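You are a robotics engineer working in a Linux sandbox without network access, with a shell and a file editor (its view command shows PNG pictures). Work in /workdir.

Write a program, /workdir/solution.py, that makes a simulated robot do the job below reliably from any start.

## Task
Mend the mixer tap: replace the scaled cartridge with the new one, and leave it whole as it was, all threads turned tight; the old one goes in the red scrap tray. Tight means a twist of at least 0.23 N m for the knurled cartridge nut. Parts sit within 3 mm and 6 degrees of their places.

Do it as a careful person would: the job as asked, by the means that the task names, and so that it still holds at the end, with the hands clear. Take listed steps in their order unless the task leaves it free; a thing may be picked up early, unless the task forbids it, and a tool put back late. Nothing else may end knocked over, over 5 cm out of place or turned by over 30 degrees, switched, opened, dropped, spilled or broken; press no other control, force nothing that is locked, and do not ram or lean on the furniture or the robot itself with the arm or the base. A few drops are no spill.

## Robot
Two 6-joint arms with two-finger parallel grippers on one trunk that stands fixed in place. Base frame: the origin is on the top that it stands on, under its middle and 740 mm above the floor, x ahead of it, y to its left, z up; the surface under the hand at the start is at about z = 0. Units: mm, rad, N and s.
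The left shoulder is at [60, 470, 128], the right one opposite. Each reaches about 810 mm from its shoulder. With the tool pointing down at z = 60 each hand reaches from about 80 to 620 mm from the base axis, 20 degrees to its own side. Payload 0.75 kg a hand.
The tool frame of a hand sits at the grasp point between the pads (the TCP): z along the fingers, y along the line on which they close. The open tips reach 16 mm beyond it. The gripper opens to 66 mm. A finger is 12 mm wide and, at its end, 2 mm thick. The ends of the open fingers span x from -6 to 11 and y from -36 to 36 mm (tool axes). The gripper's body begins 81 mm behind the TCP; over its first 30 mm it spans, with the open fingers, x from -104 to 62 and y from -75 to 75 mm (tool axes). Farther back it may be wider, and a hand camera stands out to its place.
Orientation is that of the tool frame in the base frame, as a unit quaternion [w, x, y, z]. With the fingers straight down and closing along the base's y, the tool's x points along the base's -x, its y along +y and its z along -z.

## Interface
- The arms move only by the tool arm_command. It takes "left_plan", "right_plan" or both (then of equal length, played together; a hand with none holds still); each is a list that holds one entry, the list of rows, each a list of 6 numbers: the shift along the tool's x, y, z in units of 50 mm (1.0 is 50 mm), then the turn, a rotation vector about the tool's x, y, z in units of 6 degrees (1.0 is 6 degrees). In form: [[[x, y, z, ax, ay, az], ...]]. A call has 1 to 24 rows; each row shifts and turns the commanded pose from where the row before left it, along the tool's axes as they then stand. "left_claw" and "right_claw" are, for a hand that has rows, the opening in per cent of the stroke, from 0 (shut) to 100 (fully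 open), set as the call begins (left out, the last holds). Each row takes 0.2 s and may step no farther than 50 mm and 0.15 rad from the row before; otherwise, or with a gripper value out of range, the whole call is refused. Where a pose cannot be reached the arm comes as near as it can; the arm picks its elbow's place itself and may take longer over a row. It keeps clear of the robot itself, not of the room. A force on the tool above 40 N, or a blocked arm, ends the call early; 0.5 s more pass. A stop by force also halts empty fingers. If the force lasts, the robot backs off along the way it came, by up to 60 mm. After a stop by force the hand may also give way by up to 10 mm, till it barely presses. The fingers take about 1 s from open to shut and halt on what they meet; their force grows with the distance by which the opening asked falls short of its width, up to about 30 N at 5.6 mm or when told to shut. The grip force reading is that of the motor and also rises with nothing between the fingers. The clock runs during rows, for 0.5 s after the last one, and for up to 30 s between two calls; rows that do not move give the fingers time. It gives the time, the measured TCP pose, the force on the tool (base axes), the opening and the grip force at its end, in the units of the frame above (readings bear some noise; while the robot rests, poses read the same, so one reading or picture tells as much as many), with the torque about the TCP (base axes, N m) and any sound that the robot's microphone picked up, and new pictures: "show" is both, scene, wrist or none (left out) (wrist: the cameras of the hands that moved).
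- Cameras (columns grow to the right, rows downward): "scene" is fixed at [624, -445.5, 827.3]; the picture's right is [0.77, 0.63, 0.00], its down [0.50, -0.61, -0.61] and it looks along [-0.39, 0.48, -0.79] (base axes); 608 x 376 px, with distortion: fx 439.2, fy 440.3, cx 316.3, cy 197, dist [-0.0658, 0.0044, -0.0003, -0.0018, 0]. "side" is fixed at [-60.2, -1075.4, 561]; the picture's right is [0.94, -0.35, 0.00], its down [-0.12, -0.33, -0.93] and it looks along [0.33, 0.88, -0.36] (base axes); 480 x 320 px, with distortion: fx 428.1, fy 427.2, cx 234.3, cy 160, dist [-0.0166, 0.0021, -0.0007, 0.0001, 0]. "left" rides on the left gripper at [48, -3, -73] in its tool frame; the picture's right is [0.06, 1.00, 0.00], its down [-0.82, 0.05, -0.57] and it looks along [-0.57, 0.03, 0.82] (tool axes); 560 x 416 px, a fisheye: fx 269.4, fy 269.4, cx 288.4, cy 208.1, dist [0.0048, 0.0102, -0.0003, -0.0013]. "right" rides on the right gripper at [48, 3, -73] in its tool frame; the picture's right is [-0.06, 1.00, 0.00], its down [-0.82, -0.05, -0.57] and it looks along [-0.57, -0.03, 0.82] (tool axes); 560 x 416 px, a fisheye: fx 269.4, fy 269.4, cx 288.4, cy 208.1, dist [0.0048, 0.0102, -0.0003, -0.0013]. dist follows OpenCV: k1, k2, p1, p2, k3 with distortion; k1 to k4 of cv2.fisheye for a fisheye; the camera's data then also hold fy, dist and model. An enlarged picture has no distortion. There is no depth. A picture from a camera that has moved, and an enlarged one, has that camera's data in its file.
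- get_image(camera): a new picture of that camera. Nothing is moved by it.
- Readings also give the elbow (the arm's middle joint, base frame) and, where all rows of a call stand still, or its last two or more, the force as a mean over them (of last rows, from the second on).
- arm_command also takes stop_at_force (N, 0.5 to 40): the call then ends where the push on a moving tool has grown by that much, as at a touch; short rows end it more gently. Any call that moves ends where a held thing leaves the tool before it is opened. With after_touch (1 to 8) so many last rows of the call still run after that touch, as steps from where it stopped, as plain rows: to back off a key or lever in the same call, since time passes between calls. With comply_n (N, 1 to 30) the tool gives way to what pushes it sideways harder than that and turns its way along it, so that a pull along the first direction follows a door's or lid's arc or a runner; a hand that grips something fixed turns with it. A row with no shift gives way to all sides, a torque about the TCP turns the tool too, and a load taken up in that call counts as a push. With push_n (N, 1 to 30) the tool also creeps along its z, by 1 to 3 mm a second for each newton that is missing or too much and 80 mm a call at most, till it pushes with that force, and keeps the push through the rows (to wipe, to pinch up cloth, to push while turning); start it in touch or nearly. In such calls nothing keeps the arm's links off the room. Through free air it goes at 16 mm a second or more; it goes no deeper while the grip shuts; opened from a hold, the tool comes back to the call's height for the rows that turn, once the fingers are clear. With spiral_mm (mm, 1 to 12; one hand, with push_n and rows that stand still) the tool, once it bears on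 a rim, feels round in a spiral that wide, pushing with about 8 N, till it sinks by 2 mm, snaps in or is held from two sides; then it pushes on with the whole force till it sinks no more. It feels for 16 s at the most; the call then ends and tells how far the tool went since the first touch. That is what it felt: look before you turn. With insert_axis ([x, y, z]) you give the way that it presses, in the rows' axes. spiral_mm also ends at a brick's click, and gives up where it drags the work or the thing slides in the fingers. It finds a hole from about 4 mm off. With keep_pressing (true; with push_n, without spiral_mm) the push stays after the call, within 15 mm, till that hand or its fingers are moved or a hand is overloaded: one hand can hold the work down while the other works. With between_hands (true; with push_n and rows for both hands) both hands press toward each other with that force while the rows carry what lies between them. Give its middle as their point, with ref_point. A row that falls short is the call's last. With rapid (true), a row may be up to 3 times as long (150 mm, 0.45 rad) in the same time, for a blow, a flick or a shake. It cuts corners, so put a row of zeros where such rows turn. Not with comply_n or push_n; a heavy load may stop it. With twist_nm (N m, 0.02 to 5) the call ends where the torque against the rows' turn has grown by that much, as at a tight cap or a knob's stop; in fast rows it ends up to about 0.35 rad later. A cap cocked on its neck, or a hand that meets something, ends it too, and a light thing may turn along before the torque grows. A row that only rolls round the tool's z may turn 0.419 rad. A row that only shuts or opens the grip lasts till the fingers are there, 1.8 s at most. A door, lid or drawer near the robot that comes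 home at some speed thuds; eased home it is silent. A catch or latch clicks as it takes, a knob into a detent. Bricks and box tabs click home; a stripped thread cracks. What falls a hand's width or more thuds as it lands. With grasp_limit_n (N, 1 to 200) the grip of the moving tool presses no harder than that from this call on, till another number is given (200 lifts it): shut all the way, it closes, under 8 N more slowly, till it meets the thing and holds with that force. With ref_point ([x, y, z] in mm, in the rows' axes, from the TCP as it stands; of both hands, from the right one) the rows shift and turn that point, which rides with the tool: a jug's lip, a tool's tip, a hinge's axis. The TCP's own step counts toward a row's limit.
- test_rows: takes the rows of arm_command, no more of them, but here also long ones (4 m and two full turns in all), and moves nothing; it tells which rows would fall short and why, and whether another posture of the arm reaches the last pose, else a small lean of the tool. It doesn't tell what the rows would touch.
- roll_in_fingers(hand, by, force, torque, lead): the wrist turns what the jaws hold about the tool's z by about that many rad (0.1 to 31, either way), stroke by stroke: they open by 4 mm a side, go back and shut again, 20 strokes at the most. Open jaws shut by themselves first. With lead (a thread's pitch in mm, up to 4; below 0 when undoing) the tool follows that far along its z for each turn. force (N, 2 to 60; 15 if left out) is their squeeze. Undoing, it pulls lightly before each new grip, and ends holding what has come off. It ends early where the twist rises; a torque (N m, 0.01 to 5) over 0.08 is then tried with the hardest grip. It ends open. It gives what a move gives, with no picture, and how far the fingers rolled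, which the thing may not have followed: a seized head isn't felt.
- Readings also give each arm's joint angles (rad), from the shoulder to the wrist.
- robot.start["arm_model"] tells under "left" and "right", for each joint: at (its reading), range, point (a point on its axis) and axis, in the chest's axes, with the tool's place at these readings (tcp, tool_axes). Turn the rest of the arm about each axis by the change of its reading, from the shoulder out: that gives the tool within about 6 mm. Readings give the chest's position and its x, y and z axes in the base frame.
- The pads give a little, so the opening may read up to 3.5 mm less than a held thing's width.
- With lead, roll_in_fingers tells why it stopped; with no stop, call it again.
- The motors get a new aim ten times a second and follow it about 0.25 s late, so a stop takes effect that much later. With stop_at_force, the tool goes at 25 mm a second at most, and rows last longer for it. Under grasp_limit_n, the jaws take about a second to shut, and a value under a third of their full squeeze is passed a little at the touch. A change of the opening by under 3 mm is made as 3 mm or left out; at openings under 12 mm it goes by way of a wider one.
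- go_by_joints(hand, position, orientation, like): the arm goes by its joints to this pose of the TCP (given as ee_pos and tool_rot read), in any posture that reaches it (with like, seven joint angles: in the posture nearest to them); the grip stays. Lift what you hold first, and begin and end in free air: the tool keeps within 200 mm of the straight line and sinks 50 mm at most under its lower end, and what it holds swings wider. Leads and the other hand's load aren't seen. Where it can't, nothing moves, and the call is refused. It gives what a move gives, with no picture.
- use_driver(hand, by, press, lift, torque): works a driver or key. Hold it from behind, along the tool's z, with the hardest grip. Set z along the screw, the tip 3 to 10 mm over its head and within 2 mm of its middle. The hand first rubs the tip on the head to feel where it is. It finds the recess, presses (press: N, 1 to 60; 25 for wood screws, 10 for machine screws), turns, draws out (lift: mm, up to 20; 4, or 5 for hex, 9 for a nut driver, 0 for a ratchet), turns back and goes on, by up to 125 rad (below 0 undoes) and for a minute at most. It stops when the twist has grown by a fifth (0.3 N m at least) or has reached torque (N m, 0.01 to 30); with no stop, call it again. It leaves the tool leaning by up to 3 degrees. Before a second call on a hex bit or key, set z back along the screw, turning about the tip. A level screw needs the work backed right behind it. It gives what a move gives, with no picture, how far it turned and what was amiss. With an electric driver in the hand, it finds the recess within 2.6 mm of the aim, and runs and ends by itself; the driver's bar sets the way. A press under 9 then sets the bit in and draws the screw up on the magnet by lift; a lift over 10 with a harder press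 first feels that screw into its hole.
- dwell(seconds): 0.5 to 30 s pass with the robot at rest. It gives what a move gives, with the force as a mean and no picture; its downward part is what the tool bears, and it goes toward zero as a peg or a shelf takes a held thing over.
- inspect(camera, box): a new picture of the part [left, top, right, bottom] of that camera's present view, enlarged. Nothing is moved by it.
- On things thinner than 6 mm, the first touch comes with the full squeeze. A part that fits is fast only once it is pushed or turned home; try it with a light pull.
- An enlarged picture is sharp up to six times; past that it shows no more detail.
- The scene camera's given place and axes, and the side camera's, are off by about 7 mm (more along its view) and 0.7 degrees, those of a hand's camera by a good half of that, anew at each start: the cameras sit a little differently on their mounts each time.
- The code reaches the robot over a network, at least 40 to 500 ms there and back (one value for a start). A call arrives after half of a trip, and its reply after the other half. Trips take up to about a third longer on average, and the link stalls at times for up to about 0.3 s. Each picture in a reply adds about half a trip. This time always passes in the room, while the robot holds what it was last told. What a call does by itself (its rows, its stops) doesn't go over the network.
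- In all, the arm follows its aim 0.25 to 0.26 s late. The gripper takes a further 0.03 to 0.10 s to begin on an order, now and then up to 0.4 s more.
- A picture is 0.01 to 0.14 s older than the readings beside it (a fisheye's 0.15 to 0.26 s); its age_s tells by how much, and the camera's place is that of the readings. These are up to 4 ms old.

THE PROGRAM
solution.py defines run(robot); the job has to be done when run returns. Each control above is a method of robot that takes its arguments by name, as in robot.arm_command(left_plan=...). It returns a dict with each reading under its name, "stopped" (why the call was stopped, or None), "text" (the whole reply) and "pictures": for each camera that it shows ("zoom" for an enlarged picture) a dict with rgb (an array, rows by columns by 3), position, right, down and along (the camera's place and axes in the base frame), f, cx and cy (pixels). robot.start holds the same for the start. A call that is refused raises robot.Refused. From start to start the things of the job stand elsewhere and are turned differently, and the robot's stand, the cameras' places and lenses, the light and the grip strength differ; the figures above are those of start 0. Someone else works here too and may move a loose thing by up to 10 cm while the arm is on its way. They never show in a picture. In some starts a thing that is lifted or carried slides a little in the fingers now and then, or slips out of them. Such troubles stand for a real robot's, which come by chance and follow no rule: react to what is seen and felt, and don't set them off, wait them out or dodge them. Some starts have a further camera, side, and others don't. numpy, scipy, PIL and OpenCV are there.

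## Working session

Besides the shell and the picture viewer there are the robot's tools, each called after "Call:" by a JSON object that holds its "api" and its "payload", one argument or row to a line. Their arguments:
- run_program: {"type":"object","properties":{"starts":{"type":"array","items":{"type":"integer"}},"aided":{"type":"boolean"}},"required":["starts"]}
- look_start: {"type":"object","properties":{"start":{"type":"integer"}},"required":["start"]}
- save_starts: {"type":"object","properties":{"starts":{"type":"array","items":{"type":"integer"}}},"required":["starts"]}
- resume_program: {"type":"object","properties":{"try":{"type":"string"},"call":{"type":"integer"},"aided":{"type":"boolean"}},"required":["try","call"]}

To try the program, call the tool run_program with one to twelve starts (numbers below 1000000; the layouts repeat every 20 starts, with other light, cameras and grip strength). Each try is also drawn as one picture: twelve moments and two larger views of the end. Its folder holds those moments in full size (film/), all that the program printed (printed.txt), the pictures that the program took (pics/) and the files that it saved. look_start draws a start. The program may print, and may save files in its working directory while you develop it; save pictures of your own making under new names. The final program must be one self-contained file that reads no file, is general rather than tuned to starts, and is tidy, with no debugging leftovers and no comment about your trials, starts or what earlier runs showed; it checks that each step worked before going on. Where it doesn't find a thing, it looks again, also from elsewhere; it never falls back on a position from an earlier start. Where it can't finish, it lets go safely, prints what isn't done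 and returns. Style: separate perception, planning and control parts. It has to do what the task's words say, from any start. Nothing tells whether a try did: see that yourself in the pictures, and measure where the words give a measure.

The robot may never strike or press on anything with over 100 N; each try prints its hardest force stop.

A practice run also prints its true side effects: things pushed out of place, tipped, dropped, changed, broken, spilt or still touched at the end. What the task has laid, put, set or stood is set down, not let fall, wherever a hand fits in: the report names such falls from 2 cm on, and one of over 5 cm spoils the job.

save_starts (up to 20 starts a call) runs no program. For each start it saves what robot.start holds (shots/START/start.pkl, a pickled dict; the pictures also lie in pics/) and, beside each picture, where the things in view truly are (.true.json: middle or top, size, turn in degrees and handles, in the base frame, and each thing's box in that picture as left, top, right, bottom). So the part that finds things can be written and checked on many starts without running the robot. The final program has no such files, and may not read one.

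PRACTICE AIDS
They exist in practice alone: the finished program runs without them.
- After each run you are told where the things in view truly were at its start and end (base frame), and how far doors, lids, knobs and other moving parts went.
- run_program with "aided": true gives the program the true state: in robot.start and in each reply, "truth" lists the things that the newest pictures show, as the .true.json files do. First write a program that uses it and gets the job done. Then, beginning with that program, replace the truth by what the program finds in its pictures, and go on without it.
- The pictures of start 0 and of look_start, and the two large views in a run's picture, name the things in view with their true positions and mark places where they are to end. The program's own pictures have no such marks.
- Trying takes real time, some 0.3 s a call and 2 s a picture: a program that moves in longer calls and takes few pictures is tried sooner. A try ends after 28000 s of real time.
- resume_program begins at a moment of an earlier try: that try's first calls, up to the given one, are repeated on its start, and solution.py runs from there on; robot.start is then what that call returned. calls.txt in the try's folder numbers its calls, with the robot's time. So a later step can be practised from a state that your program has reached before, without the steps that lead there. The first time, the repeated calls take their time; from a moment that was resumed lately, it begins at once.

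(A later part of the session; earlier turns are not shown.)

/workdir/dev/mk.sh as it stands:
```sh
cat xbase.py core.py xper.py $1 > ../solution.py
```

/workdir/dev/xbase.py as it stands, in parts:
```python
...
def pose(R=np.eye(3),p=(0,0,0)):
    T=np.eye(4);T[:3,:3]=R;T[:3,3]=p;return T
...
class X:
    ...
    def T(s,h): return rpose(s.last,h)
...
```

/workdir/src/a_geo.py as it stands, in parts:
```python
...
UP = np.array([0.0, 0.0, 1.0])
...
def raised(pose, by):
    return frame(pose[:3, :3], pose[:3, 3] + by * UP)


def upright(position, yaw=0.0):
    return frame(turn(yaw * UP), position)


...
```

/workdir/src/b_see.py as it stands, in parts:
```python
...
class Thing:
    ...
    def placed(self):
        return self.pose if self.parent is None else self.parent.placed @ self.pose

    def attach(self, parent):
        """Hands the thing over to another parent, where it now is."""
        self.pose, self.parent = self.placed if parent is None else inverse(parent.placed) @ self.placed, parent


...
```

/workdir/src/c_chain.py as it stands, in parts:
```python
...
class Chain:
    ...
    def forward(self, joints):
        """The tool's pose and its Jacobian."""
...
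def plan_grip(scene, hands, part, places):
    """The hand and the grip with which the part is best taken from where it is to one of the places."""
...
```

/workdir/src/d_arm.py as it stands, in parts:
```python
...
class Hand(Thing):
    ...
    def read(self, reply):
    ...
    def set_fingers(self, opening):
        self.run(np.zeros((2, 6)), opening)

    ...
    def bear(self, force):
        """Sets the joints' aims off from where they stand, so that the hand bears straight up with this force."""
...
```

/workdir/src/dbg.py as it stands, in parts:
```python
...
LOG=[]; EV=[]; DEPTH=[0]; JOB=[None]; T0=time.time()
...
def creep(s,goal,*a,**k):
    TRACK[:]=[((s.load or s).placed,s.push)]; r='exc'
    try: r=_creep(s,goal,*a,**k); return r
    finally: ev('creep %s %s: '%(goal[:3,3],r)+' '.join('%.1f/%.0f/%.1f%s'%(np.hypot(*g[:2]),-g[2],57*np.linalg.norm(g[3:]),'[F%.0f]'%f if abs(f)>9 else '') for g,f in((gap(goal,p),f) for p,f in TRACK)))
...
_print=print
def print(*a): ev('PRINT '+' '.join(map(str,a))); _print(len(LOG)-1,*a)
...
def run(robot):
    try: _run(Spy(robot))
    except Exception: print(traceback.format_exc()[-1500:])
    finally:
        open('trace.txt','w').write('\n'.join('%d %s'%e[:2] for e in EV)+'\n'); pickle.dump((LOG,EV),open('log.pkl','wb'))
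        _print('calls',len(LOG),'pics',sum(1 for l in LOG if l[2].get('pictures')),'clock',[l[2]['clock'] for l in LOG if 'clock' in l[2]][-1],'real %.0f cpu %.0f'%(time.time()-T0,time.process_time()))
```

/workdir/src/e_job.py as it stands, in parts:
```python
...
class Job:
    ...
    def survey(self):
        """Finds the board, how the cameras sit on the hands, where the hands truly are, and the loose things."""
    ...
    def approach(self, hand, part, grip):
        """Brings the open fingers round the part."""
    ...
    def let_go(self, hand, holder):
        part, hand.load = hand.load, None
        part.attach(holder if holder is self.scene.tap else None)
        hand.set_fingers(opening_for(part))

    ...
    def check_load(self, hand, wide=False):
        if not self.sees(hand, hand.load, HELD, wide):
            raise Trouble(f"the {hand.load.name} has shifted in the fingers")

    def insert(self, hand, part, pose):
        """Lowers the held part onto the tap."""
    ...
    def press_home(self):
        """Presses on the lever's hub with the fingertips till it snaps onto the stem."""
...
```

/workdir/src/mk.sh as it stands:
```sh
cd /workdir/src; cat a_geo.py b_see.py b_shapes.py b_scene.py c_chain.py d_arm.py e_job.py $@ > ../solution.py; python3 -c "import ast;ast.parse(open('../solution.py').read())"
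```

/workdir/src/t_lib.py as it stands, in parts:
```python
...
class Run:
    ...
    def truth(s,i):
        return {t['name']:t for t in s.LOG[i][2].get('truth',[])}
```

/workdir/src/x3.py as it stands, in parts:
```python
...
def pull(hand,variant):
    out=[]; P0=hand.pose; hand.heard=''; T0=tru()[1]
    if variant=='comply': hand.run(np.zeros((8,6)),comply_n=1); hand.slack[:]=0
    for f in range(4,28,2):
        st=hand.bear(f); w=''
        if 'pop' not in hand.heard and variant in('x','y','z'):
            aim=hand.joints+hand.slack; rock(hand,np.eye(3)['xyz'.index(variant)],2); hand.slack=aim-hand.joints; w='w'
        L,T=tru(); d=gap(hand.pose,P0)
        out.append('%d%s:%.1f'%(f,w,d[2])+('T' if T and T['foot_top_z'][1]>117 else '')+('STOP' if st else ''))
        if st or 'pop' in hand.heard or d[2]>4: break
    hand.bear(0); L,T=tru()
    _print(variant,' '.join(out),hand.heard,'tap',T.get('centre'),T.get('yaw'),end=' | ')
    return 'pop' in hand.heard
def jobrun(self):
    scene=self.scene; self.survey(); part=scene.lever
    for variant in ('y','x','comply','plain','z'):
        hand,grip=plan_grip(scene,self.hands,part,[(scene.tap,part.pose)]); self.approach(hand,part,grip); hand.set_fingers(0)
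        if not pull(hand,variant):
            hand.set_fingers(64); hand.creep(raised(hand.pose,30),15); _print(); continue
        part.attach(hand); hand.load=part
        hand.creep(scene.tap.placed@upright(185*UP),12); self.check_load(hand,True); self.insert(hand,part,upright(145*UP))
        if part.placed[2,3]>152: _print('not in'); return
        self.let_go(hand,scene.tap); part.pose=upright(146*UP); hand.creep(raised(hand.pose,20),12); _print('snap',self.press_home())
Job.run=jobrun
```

Call:
{"api": "run_program", "payload": {
  "starts": [8,11,2,14],
  "aided": true
}}

```text
start 8: the program ran to its end; ended at 144 s after 101 calls; force stops 0; side effects: mixer lever is still touched; picture: runs/028_start8/film.png
truly, at the start (base frame, mm): new cartridge middle [403.0, 228.0, 38.0], turned 4.0 degrees; cartridge cover middle [370.0, 30.0, 124.0], turned -90.0 degrees; mixer lever middle [341.0, 30.0, 156.0], turned -90.0 degrees; mixer scrap top [305.0, -175.0, 13.0], turned -90.0 degrees; red scrap tray middle [305.0, -175.0, 20.0], turned -90.0 degrees; basin mixer tap middle [342.0, 30.0, 63.0], turned -90.0 degrees; grey work board middle [360.0, 30.0, 11.0], turned -90.0 degrees; tap leaflet middle [646.0, 16.0, 133.0], turned -89.0 degrees
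truly, at the end (base frame, mm): new cartridge middle [403.0, 228.0, 38.0], turned 4.0 degrees; cartridge cover middle [371.0, 28.0, 124.0], turned -94.0 degrees; knurled cartridge nut middle [372.0, 28.0, 121.0], turned -94.0 degrees; mixer lever middle [345.0, 26.0, 224.0], turned -94.0 degrees; scaled cartridge middle [372.0, 28.0, 130.0], turned -94.0 degrees; mixer scrap top [305.0, -175.0, 13.0], turned -90.0 degrees; basin mixer tap middle [343.0, 30.0, 63.0], turned -94.0 degrees; grey work board middle [360.0, 30.0, 11.0], turned -90.0 degrees; tap leaflet middle [646.0, 16.0, 133.0], turned -89.0 degrees; red scrap tray middle [305.0, -175.0, 20.0], turned -90.0 degrees
y 4w:0.8 6w:1.6 8w:2.6 10w:3.7 12w:6.4  tap [343.0, 31.0, 63.0] -92.0 | 
x 4w:1.0T 6w:2.7T 8w:4.1T  tap [341.0, 31.0, 63.0] -93.0 | 
comply 4:0.1 6:0.1 8:0.1 10:0.9T 12:0.9T 14:0.9T 16:1.6T 18:2.7T 20:30.7 pop tap [343.0, 30.0, 63.0] -94.0 | 101 Not done: the lever has shifted in the fingers
calls 102 pics 19 clock 143.0 real 181 cpu 7

start 11: the program ran to its end; ended at 75 s after 50 calls; force stops 0; side effects: mixer lever is still touched; picture: runs/028_start11/film.png
truly, at the start (base frame, mm): new cartridge middle [207.0, 204.0, 38.0], turned -143.0 degrees; cartridge cover middle [220.0, -20.0, 124.0], turned -90.0 degrees; mixer lever middle [191.0, -20.0, 156.0], turned -90.0 degrees; mixer scrap top [155.0, -225.0, 13.0], turned -90.0 degrees; basin mixer tap middle [192.0, -20.0, 63.0], turned -90.0 degrees; grey work board middle [210.0, -20.0, 11.0], turned -90.0 degrees; red scrap tray middle [155.0, -225.0, 20.0], turned -90.0 degrees; tap leaflet middle [487.0, -27.0, 133.0], turned -87.0 degrees
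truly, at the end (base frame, mm): new cartridge middle [207.0, 204.0, 38.0], turned -143.0 degrees; cartridge cover middle [222.0, -20.0, 124.0], turned -90.0 degrees; knurled cartridge nut middle [222.0, -20.0, 121.0], turned -90.0 degrees; mixer lever middle [194.0, -17.0, 214.0], turned -90.0 degrees; scaled cartridge middle [222.0, -20.0, 130.0], turned -90.0 degrees; mixer scrap top [155.0, -225.0, 13.0], turned -90.0 degrees; basin mixer tap middle [194.0, -20.0, 63.0], turned -90.0 degrees; grey work board middle [210.0, -20.0, 11.0], turned -90.0 degrees; tap leaflet middle [487.0, -27.0, 133.0], turned -87.0 degrees; red scrap tray middle [155.0, -225.0, 20.0], turned -90.0 degrees
y 4w:0.4 6w:1.0 8w:1.7T 10w:2.6 12w:3.7T 14:20.1 pop tap [194.0, -20.0, 63.0] -90.0 | 50 Not done: the lever has shifted in the fingers
calls 51 pics 14 clock 75.1 real 86 cpu 5

start 2: the program ran to its end; ended at 74 s after 48 calls; force stops 0; side effects: mixer lever is still touched; picture: runs/028_start2/film.png
truly, at the start (base frame, mm): new cartridge middle [357.0, 95.0, 38.0], turned -152.0 degrees; cartridge cover middle [370.0, -20.0, 124.0], turned -90.0 degrees; mixer lever middle [341.0, -20.0, 156.0], turned -90.0 degrees; mixer scrap top [305.0, -225.0, 13.0], turned -90.0 degrees; basin mixer tap middle [342.0, -20.0, 63.0], turned -90.0 degrees; red scrap tray middle [305.0, -225.0, 20.0], turned -90.0 degrees; grey work board middle [360.0, -20.0, 11.0], turned -90.0 degrees; tap leaflet middle [612.0, -2.0, 133.0], turned -90.0 degrees
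truly, at the end (base frame, mm): new cartridge middle [357.0, 95.0, 38.0], turned -152.0 degrees; cartridge cover middle [369.0, -20.0, 124.0], turned -90.0 degrees; knurled cartridge nut middle [370.0, -20.0, 121.0], turned -90.0 degrees; mixer lever middle [342.0, -20.0, 211.0], turned -90.0 degrees; scaled cartridge middle [370.0, -20.0, 130.0], turned -90.0 degrees; mixer scrap top [305.0, -225.0, 13.0], turned -90.0 degrees; basin mixer tap middle [341.0, -20.0, 63.0], turned -90.0 degrees; grey work board middle [360.0, -20.0, 11.0], turned -90.0 degrees; tap leaflet middle [612.0, -2.0, 133.0], turned -90.0 degrees; red scrap tray middle [305.0, -225.0, 20.0], turned -90.0 degrees
y 4w:0.6 6w:1.7T 8w:2.6 10w:19.3 pop tap [341.0, -20.0, 63.0] -90.0 | 48 Not done: the lever has shifted in the fingers
calls 49 pics 13 clock 74.1 real 84 cpu 5

start 14: the program ran to its end; ended at 143 s after 109 calls; force stops 0; side effects: mixer lever is still touched; picture: runs/028_start14/film.png
truly, at the start (base frame, mm): new cartridge middle [196.0, 178.0, 38.0], turned -100.0 degrees; cartridge cover middle [220.0, -20.0, 124.0], turned -90.0 degrees; mixer lever middle [191.0, -20.0, 156.0], turned -90.0 degrees; mixer scrap top [155.0, -225.0, 13.0], turned -90.0 degrees; basin mixer tap middle [192.0, -20.0, 63.0], turned -90.0 degrees; tap leaflet middle [481.0, 21.0, 133.0], turned -91.0 degrees; grey work board middle [210.0, -20.0, 11.0], turned -90.0 degrees; red scrap tray middle [155.0, -225.0, 20.0], turned -90.0 degrees
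truly, at the end (base frame, mm): new cartridge middle [196.0, 178.0, 38.0], turned -100.0 degrees; cartridge cover middle [221.0, -22.0, 124.0], turned -91.0 degrees; knurled cartridge nut middle [221.0, -21.0, 121.0], turned -91.0 degrees; mixer lever middle [192.0, -20.0, 212.0], turned -91.0 degrees; scaled cartridge middle [221.0, -21.0, 130.0], turned -91.0 degrees; mixer scrap top [155.0, -225.0, 13.0], turned -90.0 degrees; basin mixer tap middle [193.0, -21.0, 63.0], turned -91.0 degrees; grey work board middle [210.0, -20.0, 11.0], turned -90.0 degrees; tap leaflet middle [481.0, 21.0, 133.0], turned -91.0 degrees; red scrap tray middle [155.0, -225.0, 20.0], turned -90.0 degrees
y 4w:0.6 6w:7.3 pop tap [192.0, -20.0, 63.0] -90.0 | snap (14, 'snap')
x 4w:1.0 6w:3.0 8w:17.4 pop tap [193.0, -21.0, 63.0] -91.0 | 109 Not done: the lever has shifted in the fingers
calls 110 pics 22 clock 142.9 real 176 cpu 7
```

```bash
cd /workdir/src; python3 - <<'E'
s=open('x3.py').read()
a=s.index('def jobrun')
s=s[:a].replace("d[2]>4","d[2]>12").replace("range(4,28,2)","range(4,30,2)")+'''def jobrun(self):
    scene=self.scene; self.survey(); part=scene.lever
    hand,grip=plan_grip(scene,self.hands,part,[(scene.tap,part.pose)]); self.approach(hand,part,grip); hand.set_fingers(0)
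    part.attach(hand); hand.load=part
    if not pull(hand,'plain'): return
    hand.creep(scene.tap.placed@upright(185*UP),12); self.check_load(hand,True); self.insert(hand,part,upright(145*UP))
    if part.placed[2,3]>152: _print('not in'); return
    self.let_go(hand,scene.tap); part.pose=upright(146*UP); hand.creep(raised(hand.pose,20),12); _print('snap',self.press_home(),'spiral',sum('spiral_mm' in l[1] for l in LOG),end=' ')
Job.run=jobrun
'''
open('x3.py','w').write(s)
E
sh mk.sh dbg.py x3.py
```

```text
(no output)
```

Call:
{"api": "run_program", "payload": {
  "starts": [20,21,22,24,25,26,28,29,30,31],
  "aided": true
}}

```text
start 20: the program ran to its end; ended at 141 s after 91 calls; force stops 0; side effects: none; picture: runs/029_start20/film.png
truly, at the start (base frame, mm): new cartridge middle [387.0, 181.0, 38.0], turned 24.0 degrees; cartridge cover middle [370.0, -20.0, 124.0], turned -90.0 degrees; mixer lever middle [341.0, -20.0, 156.0], turned -90.0 degrees; mixer scrap top [305.0, -225.0, 13.0], turned -90.0 degrees; basin mixer tap middle [342.0, -20.0, 63.0], turned -90.0 degrees; red scrap tray middle [305.0, -225.0, 20.0], turned -90.0 degrees; grey work board middle [360.0, -20.0, 11.0], turned -90.0 degrees; tap leaflet middle [639.0, -6.0, 133.0], turned -90.0 degrees
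truly, at the end (base frame, mm): new cartridge middle [387.0, 181.0, 38.0], turned 24.0 degrees; cartridge cover middle [368.0, -20.0, 124.0], turned -87.0 degrees; mixer lever middle [339.0, -21.0, 156.0], turned -86.0 degrees; mixer scrap top [305.0, -225.0, 13.0], turned -90.0 degrees; basin mixer tap middle [340.0, -21.0, 63.0], turned -87.0 degrees; grey work board middle [360.0, -20.0, 11.0], turned -90.0 degrees; tap leaflet middle [639.0, -6.0, 133.0], turned -90.0 degrees; red scrap tray middle [305.0, -225.0, 20.0], turned -90.0 degrees
plain 4:0.6 6:1.0T 8:2.1T 10:3.0T 12:5.0T 14:7.2T 16:36.5 pop tap [340.0, -21.0, 63.0] -87.0 | snap (18, 'snap') spiral 1 calls 92 pics 16 clock 141.1 real 219 cpu 6

start 21: the program ran to its end; ended at 68 s after 45 calls; force stops 0; side effects: mixer lever is still touched; picture: runs/029_start21/film.png
truly, at the start (base frame, mm): new cartridge middle [359.0, 194.0, 38.0], turned -32.0 degrees; cartridge cover middle [320.0, 30.0, 124.0], turned -90.0 degrees; mixer lever middle [291.0, 30.0, 156.0], turned -90.0 degrees; mixer scrap top [255.0, -175.0, 13.0], turned -90.0 degrees; basin mixer tap middle [292.0, 30.0, 63.0], turned -90.0 degrees; red scrap tray middle [255.0, -175.0, 20.0], turned -90.0 degrees; grey work board middle [310.0, 30.0, 11.0], turned -90.0 degrees; tap leaflet middle [579.0, -10.0, 133.0], turned -90.0 degrees
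truly, at the end (base frame, mm): new cartridge middle [359.0, 194.0, 38.0], turned -32.0 degrees; cartridge cover middle [323.0, 29.0, 124.0], turned -95.0 degrees; mixer lever middle [290.0, 34.0, 186.0], turned -96.0 degrees; mixer scrap top [255.0, -175.0, 13.0], turned -90.0 degrees; basin mixer tap middle [295.0, 31.0, 63.0], turned -94.0 degrees; grey work board middle [310.0, 30.0, 11.0], turned -90.0 degrees; tap leaflet middle [579.0, -10.0, 133.0], turned -90.0 degrees; red scrap tray middle [255.0, -175.0, 20.0], turned -90.0 degrees
plain 4:0.3 6:0.6T 8:0.6T 10:1.5T 12:1.8T 14:3.1T 16:5.8T 18:10.4T 20:41.6 pop tap [295.0, 31.0, 63.0] -94.0 | 45 Not done: the lever has shifted in the fingers
calls 46 pics 16 clock 67.5 real 101 cpu 6

start 22: the program ran to its end; ended at 144 s after 85 calls; force stops 0; side effects: none; picture: runs/029_start22/film.png
truly, at the start (base frame, mm): new cartridge middle [357.0, 95.0, 38.0], turned -152.0 degrees; cartridge cover middle [370.0, -20.0, 124.0], turned -90.0 degrees; mixer lever middle [341.0, -20.0, 156.0], turned -90.0 degrees; mixer scrap top [305.0, -225.0, 13.0], turned -90.0 degrees; red scrap tray middle [305.0, -225.0, 20.0], turned -90.0 degrees; basin mixer tap middle [342.0, -20.0, 63.0], turned -90.0 degrees; grey work board middle [360.0, -20.0, 11.0], turned -90.0 degrees; tap leaflet middle [612.0, -2.0, 133.0], turned -90.0 degrees
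truly, at the end (base frame, mm): new cartridge middle [357.0, 95.0, 38.0], turned -151.0 degrees; cartridge cover middle [370.0, -20.0, 124.0], turned -90.0 degrees; mixer lever middle [341.0, -21.0, 156.0], turned -88.0 degrees; mixer scrap top [305.0, -225.0, 13.0], turned -90.0 degrees; basin mixer tap middle [342.0, -20.0, 63.0], turned -90.0 degrees; grey work board middle [360.0, -20.0, 11.0], turned -90.0 degrees; tap leaflet middle [612.0, -2.0, 133.0], turned -90.0 degrees; red scrap tray middle [305.0, -225.0, 20.0], turned -90.0 degrees
plain 4:0.0 6:0.1 8:0.4T 10:0.7T 12:0.7T 14:24.6 pop tap [342.0, -20.0, 63.0] -90.0 | snap (18, 'snap') spiral 0 calls 86 pics 16 clock 143.9 real 193 cpu 6

start 24: the program ran to its end; ended at 69 s after 45 calls; force stops 0; side effects: none; picture: runs/029_start24/film.png
truly, at the start (base frame, mm): new cartridge middle [268.0, 127.0, 38.0], turned -179.0 degrees; cartridge cover middle [270.0, -20.0, 124.0], turned -90.0 degrees; mixer lever middle [241.0, -20.0, 156.0], turned -90.0 degrees; mixer scrap top [205.0, -225.0, 13.0], turned -90.0 degrees; basin mixer tap middle [242.0, -20.0, 63.0], turned -90.0 degrees; red scrap tray middle [205.0, -225.0, 20.0], turned -90.0 degrees; tap leaflet middle [515.0, -146.0, 133.0], turned -91.0 degrees; grey work board middle [260.0, -20.0, 11.0], turned -90.0 degrees
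truly, at the end (base frame, mm): new cartridge middle [268.0, 127.0, 38.0], turned -179.0 degrees; cartridge cover middle [279.0, -16.0, 124.0], turned -82.0 degrees; mixer lever middle [250.0, -20.0, 156.0], turned -82.0 degrees; mixer scrap top [205.0, -225.0, 13.0], turned -90.0 degrees; basin mixer tap middle [250.0, -20.0, 63.0], turned -82.0 degrees; grey work board middle [260.0, -20.0, 11.0], turned -90.0 degrees; tap leaflet middle [515.0, -146.0, 133.0], turned -91.0 degrees; red scrap tray middle [205.0, -225.0, 20.0], turned -90.0 degrees
45 Not done: the lever slipped out of the fingers
calls 46 pics 12 clock 69.3 real 102 cpu 5

start 25: the program ran to its end; ended at 90 s after 75 calls; force stops 0; side effects: none; picture: runs/029_start25/film.png
truly, at the start (base frame, mm): new cartridge middle [262.0, 220.0, 38.0], turned -61.0 degrees; cartridge cover middle [320.0, 30.0, 124.0], turned -90.0 degrees; mixer lever middle [291.0, 30.0, 156.0], turned -90.0 degrees; mixer scrap top [255.0, -175.0, 13.0], turned -90.0 degrees; basin mixer tap middle [292.0, 30.0, 63.0], turned -90.0 degrees; red scrap tray middle [255.0, -175.0, 20.0], turned -90.0 degrees; grey work board middle [310.0, 30.0, 11.0], turned -90.0 degrees; tap leaflet middle [574.0, -16.0, 133.0], turned -87.0 degrees
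truly, at the end (base frame, mm): new cartridge middle [262.0, 220.0, 38.0], turned -61.0 degrees; cartridge cover middle [320.0, 30.0, 124.0], turned -90.0 degrees; mixer lever middle [291.0, 30.0, 156.0], turned -90.0 degrees; mixer scrap top [255.0, -175.0, 13.0], turned -90.0 degrees; basin mixer tap middle [292.0, 30.0, 63.0], turned -90.0 degrees; grey work board middle [310.0, 30.0, 11.0], turned -90.0 degrees; tap leaflet middle [574.0, -16.0, 133.0], turned -87.0 degrees; red scrap tray middle [255.0, -175.0, 20.0], turned -90.0 degrees
plain 4:0.2 6:0.3 8:0.4 10:0.4 12:0.7T 14:19.8 pop tap [292.0, 30.0, 63.0] -90.0 | snap (16, 'snap') spiral 0 calls 76 pics 16 clock 90.4 real 151 cpu 6

start 26: the program ran to its end; ended at 54 s after 38 calls; force stops 0; side effects: mixer lever is still touched; picture: runs/029_start26/film.png
truly, at the start (base frame, mm): new cartridge middle [312.0, 222.0, 38.0], turned 139.0 degrees; cartridge cover middle [320.0, 30.0, 124.0], turned -90.0 degrees; mixer lever middle [291.0, 30.0, 156.0], turned -90.0 degrees; mixer scrap top [255.0, -175.0, 13.0], turned -90.0 degrees; basin mixer tap middle [292.0, 30.0, 63.0], turned -90.0 degrees; red scrap tray middle [255.0, -175.0, 20.0], turned -90.0 degrees; grey work board middle [310.0, 30.0, 11.0], turned -90.0 degrees; tap leaflet middle [587.0, -52.0, 133.0], turned -87.0 degrees
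truly, at the end (base frame, mm): new cartridge middle [312.0, 222.0, 38.0], turned 139.0 degrees; cartridge cover middle [316.0, 26.0, 125.0], turned -96.0 degrees; mixer lever middle [287.0, 29.0, 157.0], turned -96.0 degrees; mixer scrap top [255.0, -175.0, 13.0], turned -90.0 degrees; basin mixer tap middle [289.0, 29.0, 63.0], turned -96.0 degrees; grey work board middle [310.0, 30.0, 11.0], turned -90.0 degrees; red scrap tray middle [255.0, -175.0, 20.0], turned -90.0 degrees; tap leaflet middle [587.0, -52.0, 133.0], turned -87.0 degrees
plain 4:-0.2 6:-0.2 8:-0.1 10:-0.1 12:0.5T 14:2.4T 16:3.9T 18:4.1T 20:6.8T 22:12.6T  tap [289.0, 29.0, 63.0] -96.0 | calls 39 pics 11 clock 54.1 real 88 cpu 5

start 28: the program ran to its end; ended at 107 s after 79 calls; force stops 0; side effects: none; picture: runs/029_start28/film.png
truly, at the start (base frame, mm): new cartridge middle [403.0, 228.0, 38.0], turned 4.0 degrees; cartridge cover middle [370.0, 30.0, 124.0], turned -90.0 degrees; mixer lever middle [341.0, 30.0, 156.0], turned -90.0 degrees; mixer scrap top [305.0, -175.0, 13.0], turned -90.0 degrees; red scrap tray middle [305.0, -175.0, 20.0], turned -90.0 degrees; basin mixer tap middle [342.0, 30.0, 63.0], turned -90.0 degrees; grey work board middle [360.0, 30.0, 11.0], turned -90.0 degrees; tap leaflet middle [646.0, 16.0, 133.0], turned -89.0 degrees
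truly, at the end (base frame, mm): new cartridge middle [403.0, 228.0, 38.0], turned 4.0 degrees; cartridge cover middle [371.0, 29.0, 124.0], turned -91.0 degrees; mixer lever middle [342.0, 30.0, 156.0], turned -91.0 degrees; mixer scrap top [305.0, -175.0, 13.0], turned -90.0 degrees; basin mixer tap middle [342.0, 30.0, 63.0], turned -91.0 degrees; grey work board middle [360.0, 30.0, 11.0], turned -90.0 degrees; red scrap tray middle [305.0, -175.0, 20.0], turned -90.0 degrees; tap leaflet middle [646.0, 16.0, 133.0], turned -89.0 degrees
plain 4:0.1 6:0.3 8:0.5T 10:0.5T 12:1.2T 14:1.8T 16:2.0T 18:2.6T 20:34.6 pop tap [342.0, 30.0, 63.0] -91.0 | snap (18, 'snap') spiral 0 calls 80 pics 18 clock 106.7 real 172 cpu 6

start 29: the program ran to its end; ended at 68 s after 36 calls; force stops 0; side effects: mixer lever is still touched; picture: runs/029_start29/film.png
truly, at the start (base frame, mm): new cartridge middle [350.0, 163.0, 38.0], turned -45.0 degrees; cartridge cover middle [370.0, 30.0, 124.0], turned -90.0 degrees; mixer lever middle [341.0, 30.0, 156.0], turned -90.0 degrees; mixer scrap top [305.0, -175.0, 13.0], turned -90.0 degrees; basin mixer tap middle [342.0, 30.0, 63.0], turned -90.0 degrees; red scrap tray middle [305.0, -175.0, 20.0], turned -90.0 degrees; grey work board middle [360.0, 30.0, 11.0], turned -90.0 degrees; tap leaflet middle [626.0, 43.0, 133.0], turned -94.0 degrees
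truly, at the end (base frame, mm): new cartridge middle [350.0, 163.0, 38.0], turned -45.0 degrees; cartridge cover middle [358.0, 26.0, 124.0], turned -102.0 degrees; mixer lever middle [330.0, 32.0, 156.0], turned -102.0 degrees; mixer scrap top [305.0, -175.0, 13.0], turned -90.0 degrees; basin mixer tap middle [330.0, 32.0, 63.0], turned -102.0 degrees; grey work board middle [360.0, 30.0, 11.0], turned -90.0 degrees; red scrap tray middle [305.0, -175.0, 20.0], turned -90.0 degrees; tap leaflet middle [626.0, 43.0, 133.0], turned -94.0 degrees
plain 4:0.3T 6:0.7T 8:1.2T 10:1.6T 12:2.6T 14:3.9T 16:5.9T 18:7.9T 20:14.0  tap [330.0, 32.0, 63.0] -102.0 | calls 37 pics 11 clock 68.0 real 109 cpu 5

start 30: the program ran to its end; ended at 139 s after 82 calls; force stops 0; side effects: none; picture: runs/029_start30/film.png
truly, at the start (base frame, mm): new cartridge middle [298.0, 102.0, 38.0], turned -80.0 degrees; cartridge cover middle [320.0, -20.0, 124.0], turned -90.0 degrees; mixer lever middle [291.0, -20.0, 156.0], turned -90.0 degrees; mixer scrap top [255.0, -225.0, 13.0], turned -90.0 degrees; basin mixer tap middle [292.0, -20.0, 63.0], turned -90.0 degrees; red scrap tray middle [255.0, -225.0, 20.0], turned -90.0 degrees; grey work board middle [310.0, -20.0, 11.0], turned -90.0 degrees; tap leaflet middle [583.0, -63.0, 133.0], turned -90.0 degrees
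truly, at the end (base frame, mm): new cartridge middle [298.0, 102.0, 38.0], turned -81.0 degrees; cartridge cover middle [319.0, -20.0, 124.0], turned -90.0 degrees; mixer lever middle [291.0, -20.0, 156.0], turned -90.0 degrees; mixer scrap top [255.0, -225.0, 13.0], turned -90.0 degrees; basin mixer tap middle [292.0, -20.0, 63.0], turned -90.0 degrees; grey work board middle [310.0, -20.0, 11.0], turned -90.0 degrees; tap leaflet middle [583.0, -63.0, 133.0], turned -90.0 degrees; red scrap tray middle [255.0, -225.0, 20.0], turned -90.0 degrees
plain 4:-0.0 6:0.6 8:9.1 pop tap [292.0, -20.0, 63.0] -90.0 | snap (16, 'snap') spiral 0 calls 83 pics 17 clock 138.6 real 185 cpu 6

start 31: the program ran to its end; ended at 125 s after 81 calls; force stops 0; side effects: none; picture: runs/029_start31/film.png
truly, at the start (base frame, mm): new cartridge middle [207.0, 204.0, 38.0], turned -143.0 degrees; cartridge cover middle [220.0, -20.0, 124.0], turned -90.0 degrees; mixer lever middle [191.0, -20.0, 156.0], turned -90.0 degrees; mixer scrap top [155.0, -225.0, 13.0], turned -90.0 degrees; basin mixer tap middle [192.0, -20.0, 63.0], turned -90.0 degrees; tap leaflet middle [487.0, -27.0, 133.0], turned -87.0 degrees; red scrap tray middle [155.0, -225.0, 20.0], turned -90.0 degrees; grey work board middle [210.0, -20.0, 11.0], turned -90.0 degrees
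truly, at the end (base frame, mm): new cartridge middle [207.0, 204.0, 38.0], turned -143.0 degrees; cartridge cover middle [223.0, -18.0, 124.0], turned -88.0 degrees; mixer lever middle [194.0, -19.0, 156.0], turned -88.0 degrees; mixer scrap top [155.0, -225.0, 13.0], turned -90.0 degrees; basin mixer tap middle [195.0, -20.0, 63.0], turned -88.0 degrees; grey work board middle [210.0, -20.0, 11.0], turned -90.0 degrees; tap leaflet middle [487.0, -27.0, 133.0], turned -87.0 degrees; red scrap tray middle [155.0, -225.0, 20.0], turned -90.0 degrees
plain 4:0.0 6:0.0 8:0.1 10:0.1 12:0.2 14:1.6T 16:1.8T 18:3.6T 20:30.3 pop tap [195.0, -19.0, 63.0] -88.0 | snap (16, 'snap') spiral 0 calls 82 pics 16 clock 124.8 real 165 cpu 6
```

```bash
cd /workdir/src; cat > t6.py <<'E'
from t_lib import *
for a in sys.argv[1:]:
    R=Run(a); i0=[i for i,l in enumerate(R.LOG) if l[0]=='arm_command' and 0 in (l[1].get('left_claw'),l[1].get('right_claw'))][0]
    print(a)
    for i in range(i0,min(i0+13,len(R.LOG))):
        name,k,r,_=R.LOG[i]
        if name!='arm_command': continue
        h='left' if 'left_plan' in k else 'right'; T=R.truth(i); L=T.get('mixer lever',{}); P=T.get('basin mixer tap',{})
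        print(i,r[h+'_ee_pos'],'F',r[h+'_contact_force'],'T',r[h+'_wrist_torque'],r[h+'_opening'],r[h+'_finger_force'],'|',L.get('centre'),L.get('tilt'),P.get('foot_top_z'),P.get('tilt'),r.get('heard',''))
E
python3 t6.py 29_24 29_26 29_29 29_30 | sed 's/\.0,/,/g; s/\.0\]/]/g'
```

```text
29_24
33 [277.2, -18.1, 166.4] F [-0.9, -2.4, 2.5] T [0.37, 0.14, 0.1] 39.2 33.2 | [241, -20, 156] 0 [9, 117] 0 
34 [277.2, -18, 166.3] F [4, 9.6, -7.9] T [-0.13, 0.07, -0.03] 39.2 32.6 | [241, -20, 156] 0 [9, 117] 0 
35 [277, -18.1, 166.3] F [2.3, 6.3, -11.6] T [-0.12, 0.14, -0.01] 39.2 32.7 | [241, -20, 156] 0 [9, 117] 0 
36 [277, -18.1, 166.3] F [-1.9, -6, -20.6] T [0.42, -0.2, 0.02] 39.2 33.3 | [241, -20, 156] 0 [9, 117] 0 
37 [277, -18.3, 166.4] F [-3.1, -8.2, -23.2] T [0.41, -0.13, -0.02] 39.2 32.6 | [241, -20, 156] 0 [9, 117] 0 
38 [276.9, -18.4, 166.5] F [1.8, 6.4, -19.3] T [-0.16, -0.19, -0.16] 39.2 32.6 | [241, -20, 156] 0 [9, 117] 0 
39 [276.8, -18.4, 166.5] F [-1.3, -5.2, -25.7] T [0.32, -0.22, 0.01] 39.2 32.7 | [241, -20, 156] 0 [9, 118] 0 
40 [276.5, -18.4, 166.8] F [-0.6, -0.2, -25.5] T [0.21, -0.1, 0.05] 39.2 33.4 | [240, -20, 156] 1 [8, 118] 1 
41 [276.2, -18.3, 167.6] F [-1.8, -2.8, -27.7] T [0.18, -0.04, 0.02] 39.2 32.6 | [240, -20, 157] 1 [8, 119] 1 
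42 [276.7, -17.9, 171] F [1.5, 3.9, -25.2] T [-0.3, 0.12, -0.1] 39.1 33.0 | [241, -21, 157] 2 [7, 120] 2 
43 [277.5, -17.4, 172.3] F [2.7, 4.2, -26.7] T [-0.16, 0.11, -0.07] 39.1 32.8 | [242, -21, 157] 2 [7, 120] 2 
44 [279.7, -16.2, 174.8] F [4.8, 12.5, -24.4] T [-0.29, 0.09, -0.08] 39.1 32.5 | [244, -20, 157] 1 [7, 119] 1 
45 [284.6, -14.4, 216.1] F [-1.9, -4.7, -3.7] T [0.22, -0.19, 0.06] 0.0 25.7 | [250, -20, 156] 0 [9, 117] 0 
29_26
27 [324.8, 40.8, 166.8] F [-3.4, 6.4, -0.1] T [-0.37, -0.21, -0.03] 39.2 32.8 | [291, 30, 156] 0 [9, 117] 0 
28 [324.6, 41, 166.6] F [9.8, -16.5, -3.3] T [0.26, 0.18, -0.01] 39.2 32.5 | [291, 30, 156] 0 [9, 117] 0 
29 [324.6, 41, 166.6] F [8.7, -13.1, -6.8] T [0.29, 0.24, -0.03] 39.2 33.3 | [291, 30, 156] 0 [9, 117] 0 
30 [324.6, 41, 166.7] F [2, -4.4, -13.9] T [-0.05, 0.04, 0] 39.2 32.6 | [291, 30, 156] 0 [9, 117] 0 
31 [324.4, 40.9, 166.7] F [3.4, -5.7, -16.3] T [-0.18, 0.05, -0.04] 39.2 32.6 | [291, 30, 156] 0 [9, 117] 0 
32 [323.1, 40.6, 167.4] F [2, -2.6, -18.2] T [-0.05, 0.18, 0] 39.2 32.5 | [289, 30, 156] 1 [8, 118] 1 
33 [320.4, 40.5, 169.3] F [-10.3, 13.4, -29.8] T [-0.34, -0.02, 0.02] 39.2 33.0 | [287, 30, 157] 2 [7, 120] 2 
34 [319.6, 40.7, 170.8] F [4.8, -9.1, -20.7] T [0.21, 0.55, -0.01] 39.2 32.0 | [286, 30, 157] 2 [6, 121] 2 
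35 [319.4, 40.1, 171.1] F [4.5, -7.7, -23.2] T [0.26, 0.32, -0.03] 39.2 32.4 | [286, 30, 157] 3 [6, 121] 2 
36 [319.4, 39.8, 173.8] F [-2, 5.4, -29.8] T [-0.31, 0.01, -0.03] 39.2 32.6 | [286, 30, 157] 3 [6, 122] 3 
37 [319.8, 37.9, 179.5] F [-1.6, 2.4, -28.5] T [-0.29, -0.04, 0.02] 39.5 32.0 | [286, 30, 157] 2 [7, 121] 2 
38 [320.7, 36.9, 179.5] F [6.5, -8.6, -1] T [-0.08, 0.1, -0.02] 38.9 31.5 | [287, 29, 157] 1 [8, 119] 1 
29_29
26 [373.6, 36.6, 162.6] F [3.4, -4, 2.8] T [0.08, 0.23, 0.02] 39.2 32.9 | [341, 30, 156] 0 [9, 117] 0 
27 [372.7, 36.4, 162.9] F [-3.3, 4.5, -17.8] T [-0.06, -0.18, 0.02] 39.2 33.4 | [340, 30, 156] 0 [9, 118] 0 
28 [371.7, 36.5, 163.3] F [-3.8, 6.1, -17.8] T [0.1, -0.2, 0.03] 39.2 32.8 | [339, 30, 156] 1 [8, 118] 1 
29 [370.8, 36.6, 163.9] F [-5.1, 7.8, -21.8] T [-0.13, -0.27, -0.02] 39.1 33.3 | [338, 30, 157] 1 [8, 119] 1 
30 [370.1, 36.4, 164.3] F [-1.2, 2.6, -21.1] T [0.1, -0.17, -0.01] 39.1 33.2 | [337, 30, 157] 1 [8, 119] 1 
31 [368.8, 37, 165.3] F [-3, 3.6, -23.2] T [0.13, -0.09, 0.05] 39.1 33.1 | [336, 31, 157] 2 [7, 121] 2 
32 [367, 36.9, 166.7] F [0.3, 0.3, -23.2] T [0.34, 0.11, 0.02] 39.2 33.1 | [334, 31, 157] 2 [6, 122] 2 
33 [365.9, 36.4, 168.7] F [-0.3, 1.9, -25.1] T [0.38, 0.02, 0] 39.2 32.7 | [333, 31, 157] 3 [6, 122] 3 
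34 [365.2, 35.9, 170.7] F [-2.4, 4.3, -28.4] T [-0.06, -0.2, -0.02] 39.2 32.9 | [333, 31, 157] 2 [7, 122] 2 
35 [362.5, 32.3, 176.7] F [-2, 1.8, -28.1] T [-0.05, -0.2, 0.06] 38.2 32.7 | [330, 32, 156] 0 [9, 117] 0 
36 [362.5, 32.5, 177] F [4.2, -6.7, -0.2] T [0.15, 0.12, 0.02] 38.1 33.3 | [330, 32, 156] 0 [9, 117] 0 
29_30
32 [323.7, -23.3, 166.3] F [-4.8, -11, 1] T [0.43, -0.07, 0.01] 39.2 32.6 | [291, -20, 156] 0 [9, 117] 0 
33 [323.7, -23.3, 166.3] F [1.6, 3.8, -5.5] T [-0.27, -0.03, -0.03] 39.2 32.9 | [291, -20, 156] 0 [9, 117] 0 
34 [323, -23.6, 166.9] F [-1.1, -3.1, -11.8] T [-0.15, 0.07, -0.03] 39.2 32.2 | [290, -20, 156] 0 [9, 117] 0 
35 [324, -23.3, 175.4] F [6.8, 11.2, -2.6] T [-0.13, 0.07, 0.02] 39.2 32.8 | [292, -20, 164] 1 [9, 117] 0 pop
36 [323.9, -23.7, 176.5] F [-1.7, -4.3, -2.8] T [0.03, 0.03, 0.01] 39.2 32.8 | [291, -20, 166] 1 [9, 117] 0 
37 [323.1, -25.1, 189.8] F [-5.2, -8.6, -6.5] T [0.27, -0.02, 0.05] 39.2 32.9 | [291, -21, 179] 1 [9, 117] 0 
38 [323.1, -24.1, 202] F [-2.8, -5.6, -3.9] T [-0.06, 0.04, -0.03] 39.2 32.4 | [290, -20, 191] 2 [9, 117] 0 
39 [323.7, -22.7, 204.2] F [-8, -15.7, -7.4] T [0.19, -0.11, 0] 39.2 32.5 | [291, -19, 193] 1 [9, 117] 0 
40 [322.9, -22.9, 208.2] F [-9.2, -16.5, -7.1] T [0.16, -0.19, -0.01] 39.2 32.6 | [290, -19, 197] 1 [9, 117] 0 
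44 [322.8, -23.3, 202.1] F [-4.4, -9, -2.7] T [0.02, -0.04, 0.01] 39.2 32.4 | [290, -20, 191] 1 [9, 117] 0 
```

```bash
cd /workdir/src; cat > x4.py <<'E'

def tru():
    t={x['name']:x for x in LOG[-1][2].get('truth',[])}; L,T=t.get('mixer lever',{}),t.get('basin mixer tap',{}); return L.get('centre'),L.get('tilt'),T.get('centre'),T.get('yaw'),T.get('tilt')
def jobrun(self):
    scene=self.scene; self.survey(); part=scene.lever
    for pre,up in((0,60),(0,120),(12,140)):
        hand,grip=plan_grip(scene,self.hands,part,[(scene.tap,part.pose)]); self.approach(hand,part,grip); hand.set_fingers(0)
        if pre: hand.bear(pre)
        J=hand.chain.forward(hand.joints)[1]; d=J@(J[2]/hand.STIFFNESS); d*=up/d[2]; R=hand.pose[:3,:3]; hand.heard=''; z=hand.pose[2,3]
        st=hand.run([np.r_[R.T@d[:3],R.T@d[3:]]],rapid=True)
        _print(pre,up,st,hand.heard,'rise %.0f'%(hand.pose[2,3]-z),hand.opening,tru())
        if 'pop' in hand.heard: return
        hand.slack[:]=0; hand.set_fingers(64)
Job.run=jobrun
E
sh mk.sh dbg.py x4.py
```

```text
(no output)
```

Call:
{"api": "run_program", "payload": {
  "starts": [24,26,29],
  "aided": true
}}

```text
start 24: the program ran to its end; ended at 57 s after 34 calls; force stops 0; side effects: mixer lever is still touched; picture: runs/030_start24/film.png
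truly, at the start (base frame, mm): new cartridge middle [268.0, 127.0, 38.0], turned -179.0 degrees; cartridge cover middle [270.0, -20.0, 124.0], turned -90.0 degrees; mixer lever middle [241.0, -20.0, 156.0], turned -90.0 degrees; mixer scrap top [205.0, -225.0, 13.0], turned -90.0 degrees; basin mixer tap middle [242.0, -20.0, 63.0], turned -90.0 degrees; red scrap tray middle [205.0, -225.0, 20.0], turned -90.0 degrees; tap leaflet middle [515.0, -146.0, 133.0], turned -91.0 degrees; grey work board middle [260.0, -20.0, 11.0], turned -90.0 degrees
truly, at the end (base frame, mm): new cartridge middle [268.0, 127.0, 38.0], turned -179.0 degrees; cartridge cover middle [270.0, -21.0, 124.0], turned -90.0 degrees; knurled cartridge nut middle [270.0, -20.0, 121.0], turned -90.0 degrees; mixer lever middle [246.0, -8.0, 196.0], turned -89.0 degrees; scaled cartridge middle [270.0, -20.0, 130.0], turned -90.0 degrees; mixer scrap top [205.0, -225.0, 13.0], turned -90.0 degrees; basin mixer tap middle [242.0, -20.0, 63.0], turned -90.0 degrees; grey work board middle [260.0, -20.0, 11.0], turned -90.0 degrees; tap leaflet middle [515.0, -146.0, 133.0], turned -91.0 degrees; red scrap tray middle [205.0, -225.0, 20.0], turned -90.0 degrees
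0 60 None pop rise 41 39.2 ([246.0, -8.0, 196.0], 4, [242.0, -20.0, 63.0], -90.0, 0)
calls 35 pics 12 clock 57.1 real 63 cpu 5

start 26: the program ran to its end; ended at 44 s after 28 calls; force stops 0; side effects: mixer lever is still touched; picture: runs/030_start26/film.png
truly, at the start (base frame, mm): new cartridge middle [312.0, 222.0, 38.0], turned 139.0 degrees; cartridge cover middle [320.0, 30.0, 124.0], turned -90.0 degrees; mixer lever middle [291.0, 30.0, 156.0], turned -90.0 degrees; mixer scrap top [255.0, -175.0, 13.0], turned -90.0 degrees; basin mixer tap middle [292.0, 30.0, 63.0], turned -90.0 degrees; red scrap tray middle [255.0, -175.0, 20.0], turned -90.0 degrees; grey work board middle [310.0, 30.0, 11.0], turned -90.0 degrees; tap leaflet middle [587.0, -52.0, 133.0], turned -87.0 degrees
truly, at the end (base frame, mm): new cartridge middle [312.0, 222.0, 38.0], turned 139.0 degrees; cartridge cover middle [321.0, 29.0, 124.0], turned -90.0 degrees; mixer lever middle [298.0, 23.0, 211.0], turned -90.0 degrees; scaled cartridge middle [321.0, 30.0, 130.0], turned -91.0 degrees; mixer scrap top [255.0, -175.0, 13.0], turned -90.0 degrees; basin mixer tap middle [292.0, 30.0, 63.0], turned -91.0 degrees; grey work board middle [310.0, 30.0, 11.0], turned -90.0 degrees; red scrap tray middle [255.0, -175.0, 20.0], turned -90.0 degrees; tap leaflet middle [587.0, -52.0, 133.0], turned -87.0 degrees
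0 60 None pop rise 58 39.2 ([298.0, 23.0, 211.0], 5, [292.0, 30.0, 63.0], -91.0, 0)
calls 29 pics 11 clock 44.3 real 50 cpu 5

start 29: the program ran to its end; ended at 56 s after 28 calls; force stops 0; side effects: mixer lever is still touched; picture: runs/030_start29/film.png
truly, at the start (base frame, mm): new cartridge middle [350.0, 163.0, 38.0], turned -45.0 degrees; cartridge cover middle [370.0, 30.0, 124.0], turned -90.0 degrees; mixer lever middle [341.0, 30.0, 156.0], turned -90.0 degrees; mixer scrap top [305.0, -175.0, 13.0], turned -90.0 degrees; basin mixer tap middle [342.0, 30.0, 63.0], turned -90.0 degrees; red scrap tray middle [305.0, -175.0, 20.0], turned -90.0 degrees; grey work board middle [360.0, 30.0, 11.0], turned -90.0 degrees; tap leaflet middle [626.0, 43.0, 133.0], turned -94.0 degrees
truly, at the end (base frame, mm): new cartridge middle [350.0, 163.0, 38.0], turned -45.0 degrees; cartridge cover middle [371.0, 29.0, 124.0], turned -91.0 degrees; mixer lever middle [348.0, 18.0, 211.0], turned -91.0 degrees; scaled cartridge middle [371.0, 29.0, 130.0], turned -91.0 degrees; mixer scrap top [305.0, -175.0, 13.0], turned -90.0 degrees; basin mixer tap middle [342.0, 30.0, 63.0], turned -91.0 degrees; grey work board middle [360.0, 30.0, 11.0], turned -90.0 degrees; tap leaflet middle [626.0, 43.0, 133.0], turned -94.0 degrees; red scrap tray middle [305.0, -175.0, 20.0], turned -90.0 degrees
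0 60 None pop rise 56 39.1 ([348.0, 19.0, 210.0], 4, [342.0, 30.0, 63.0], -91.0, 0)
calls 29 pics 11 clock 56.1 real 57 cpu 5
```

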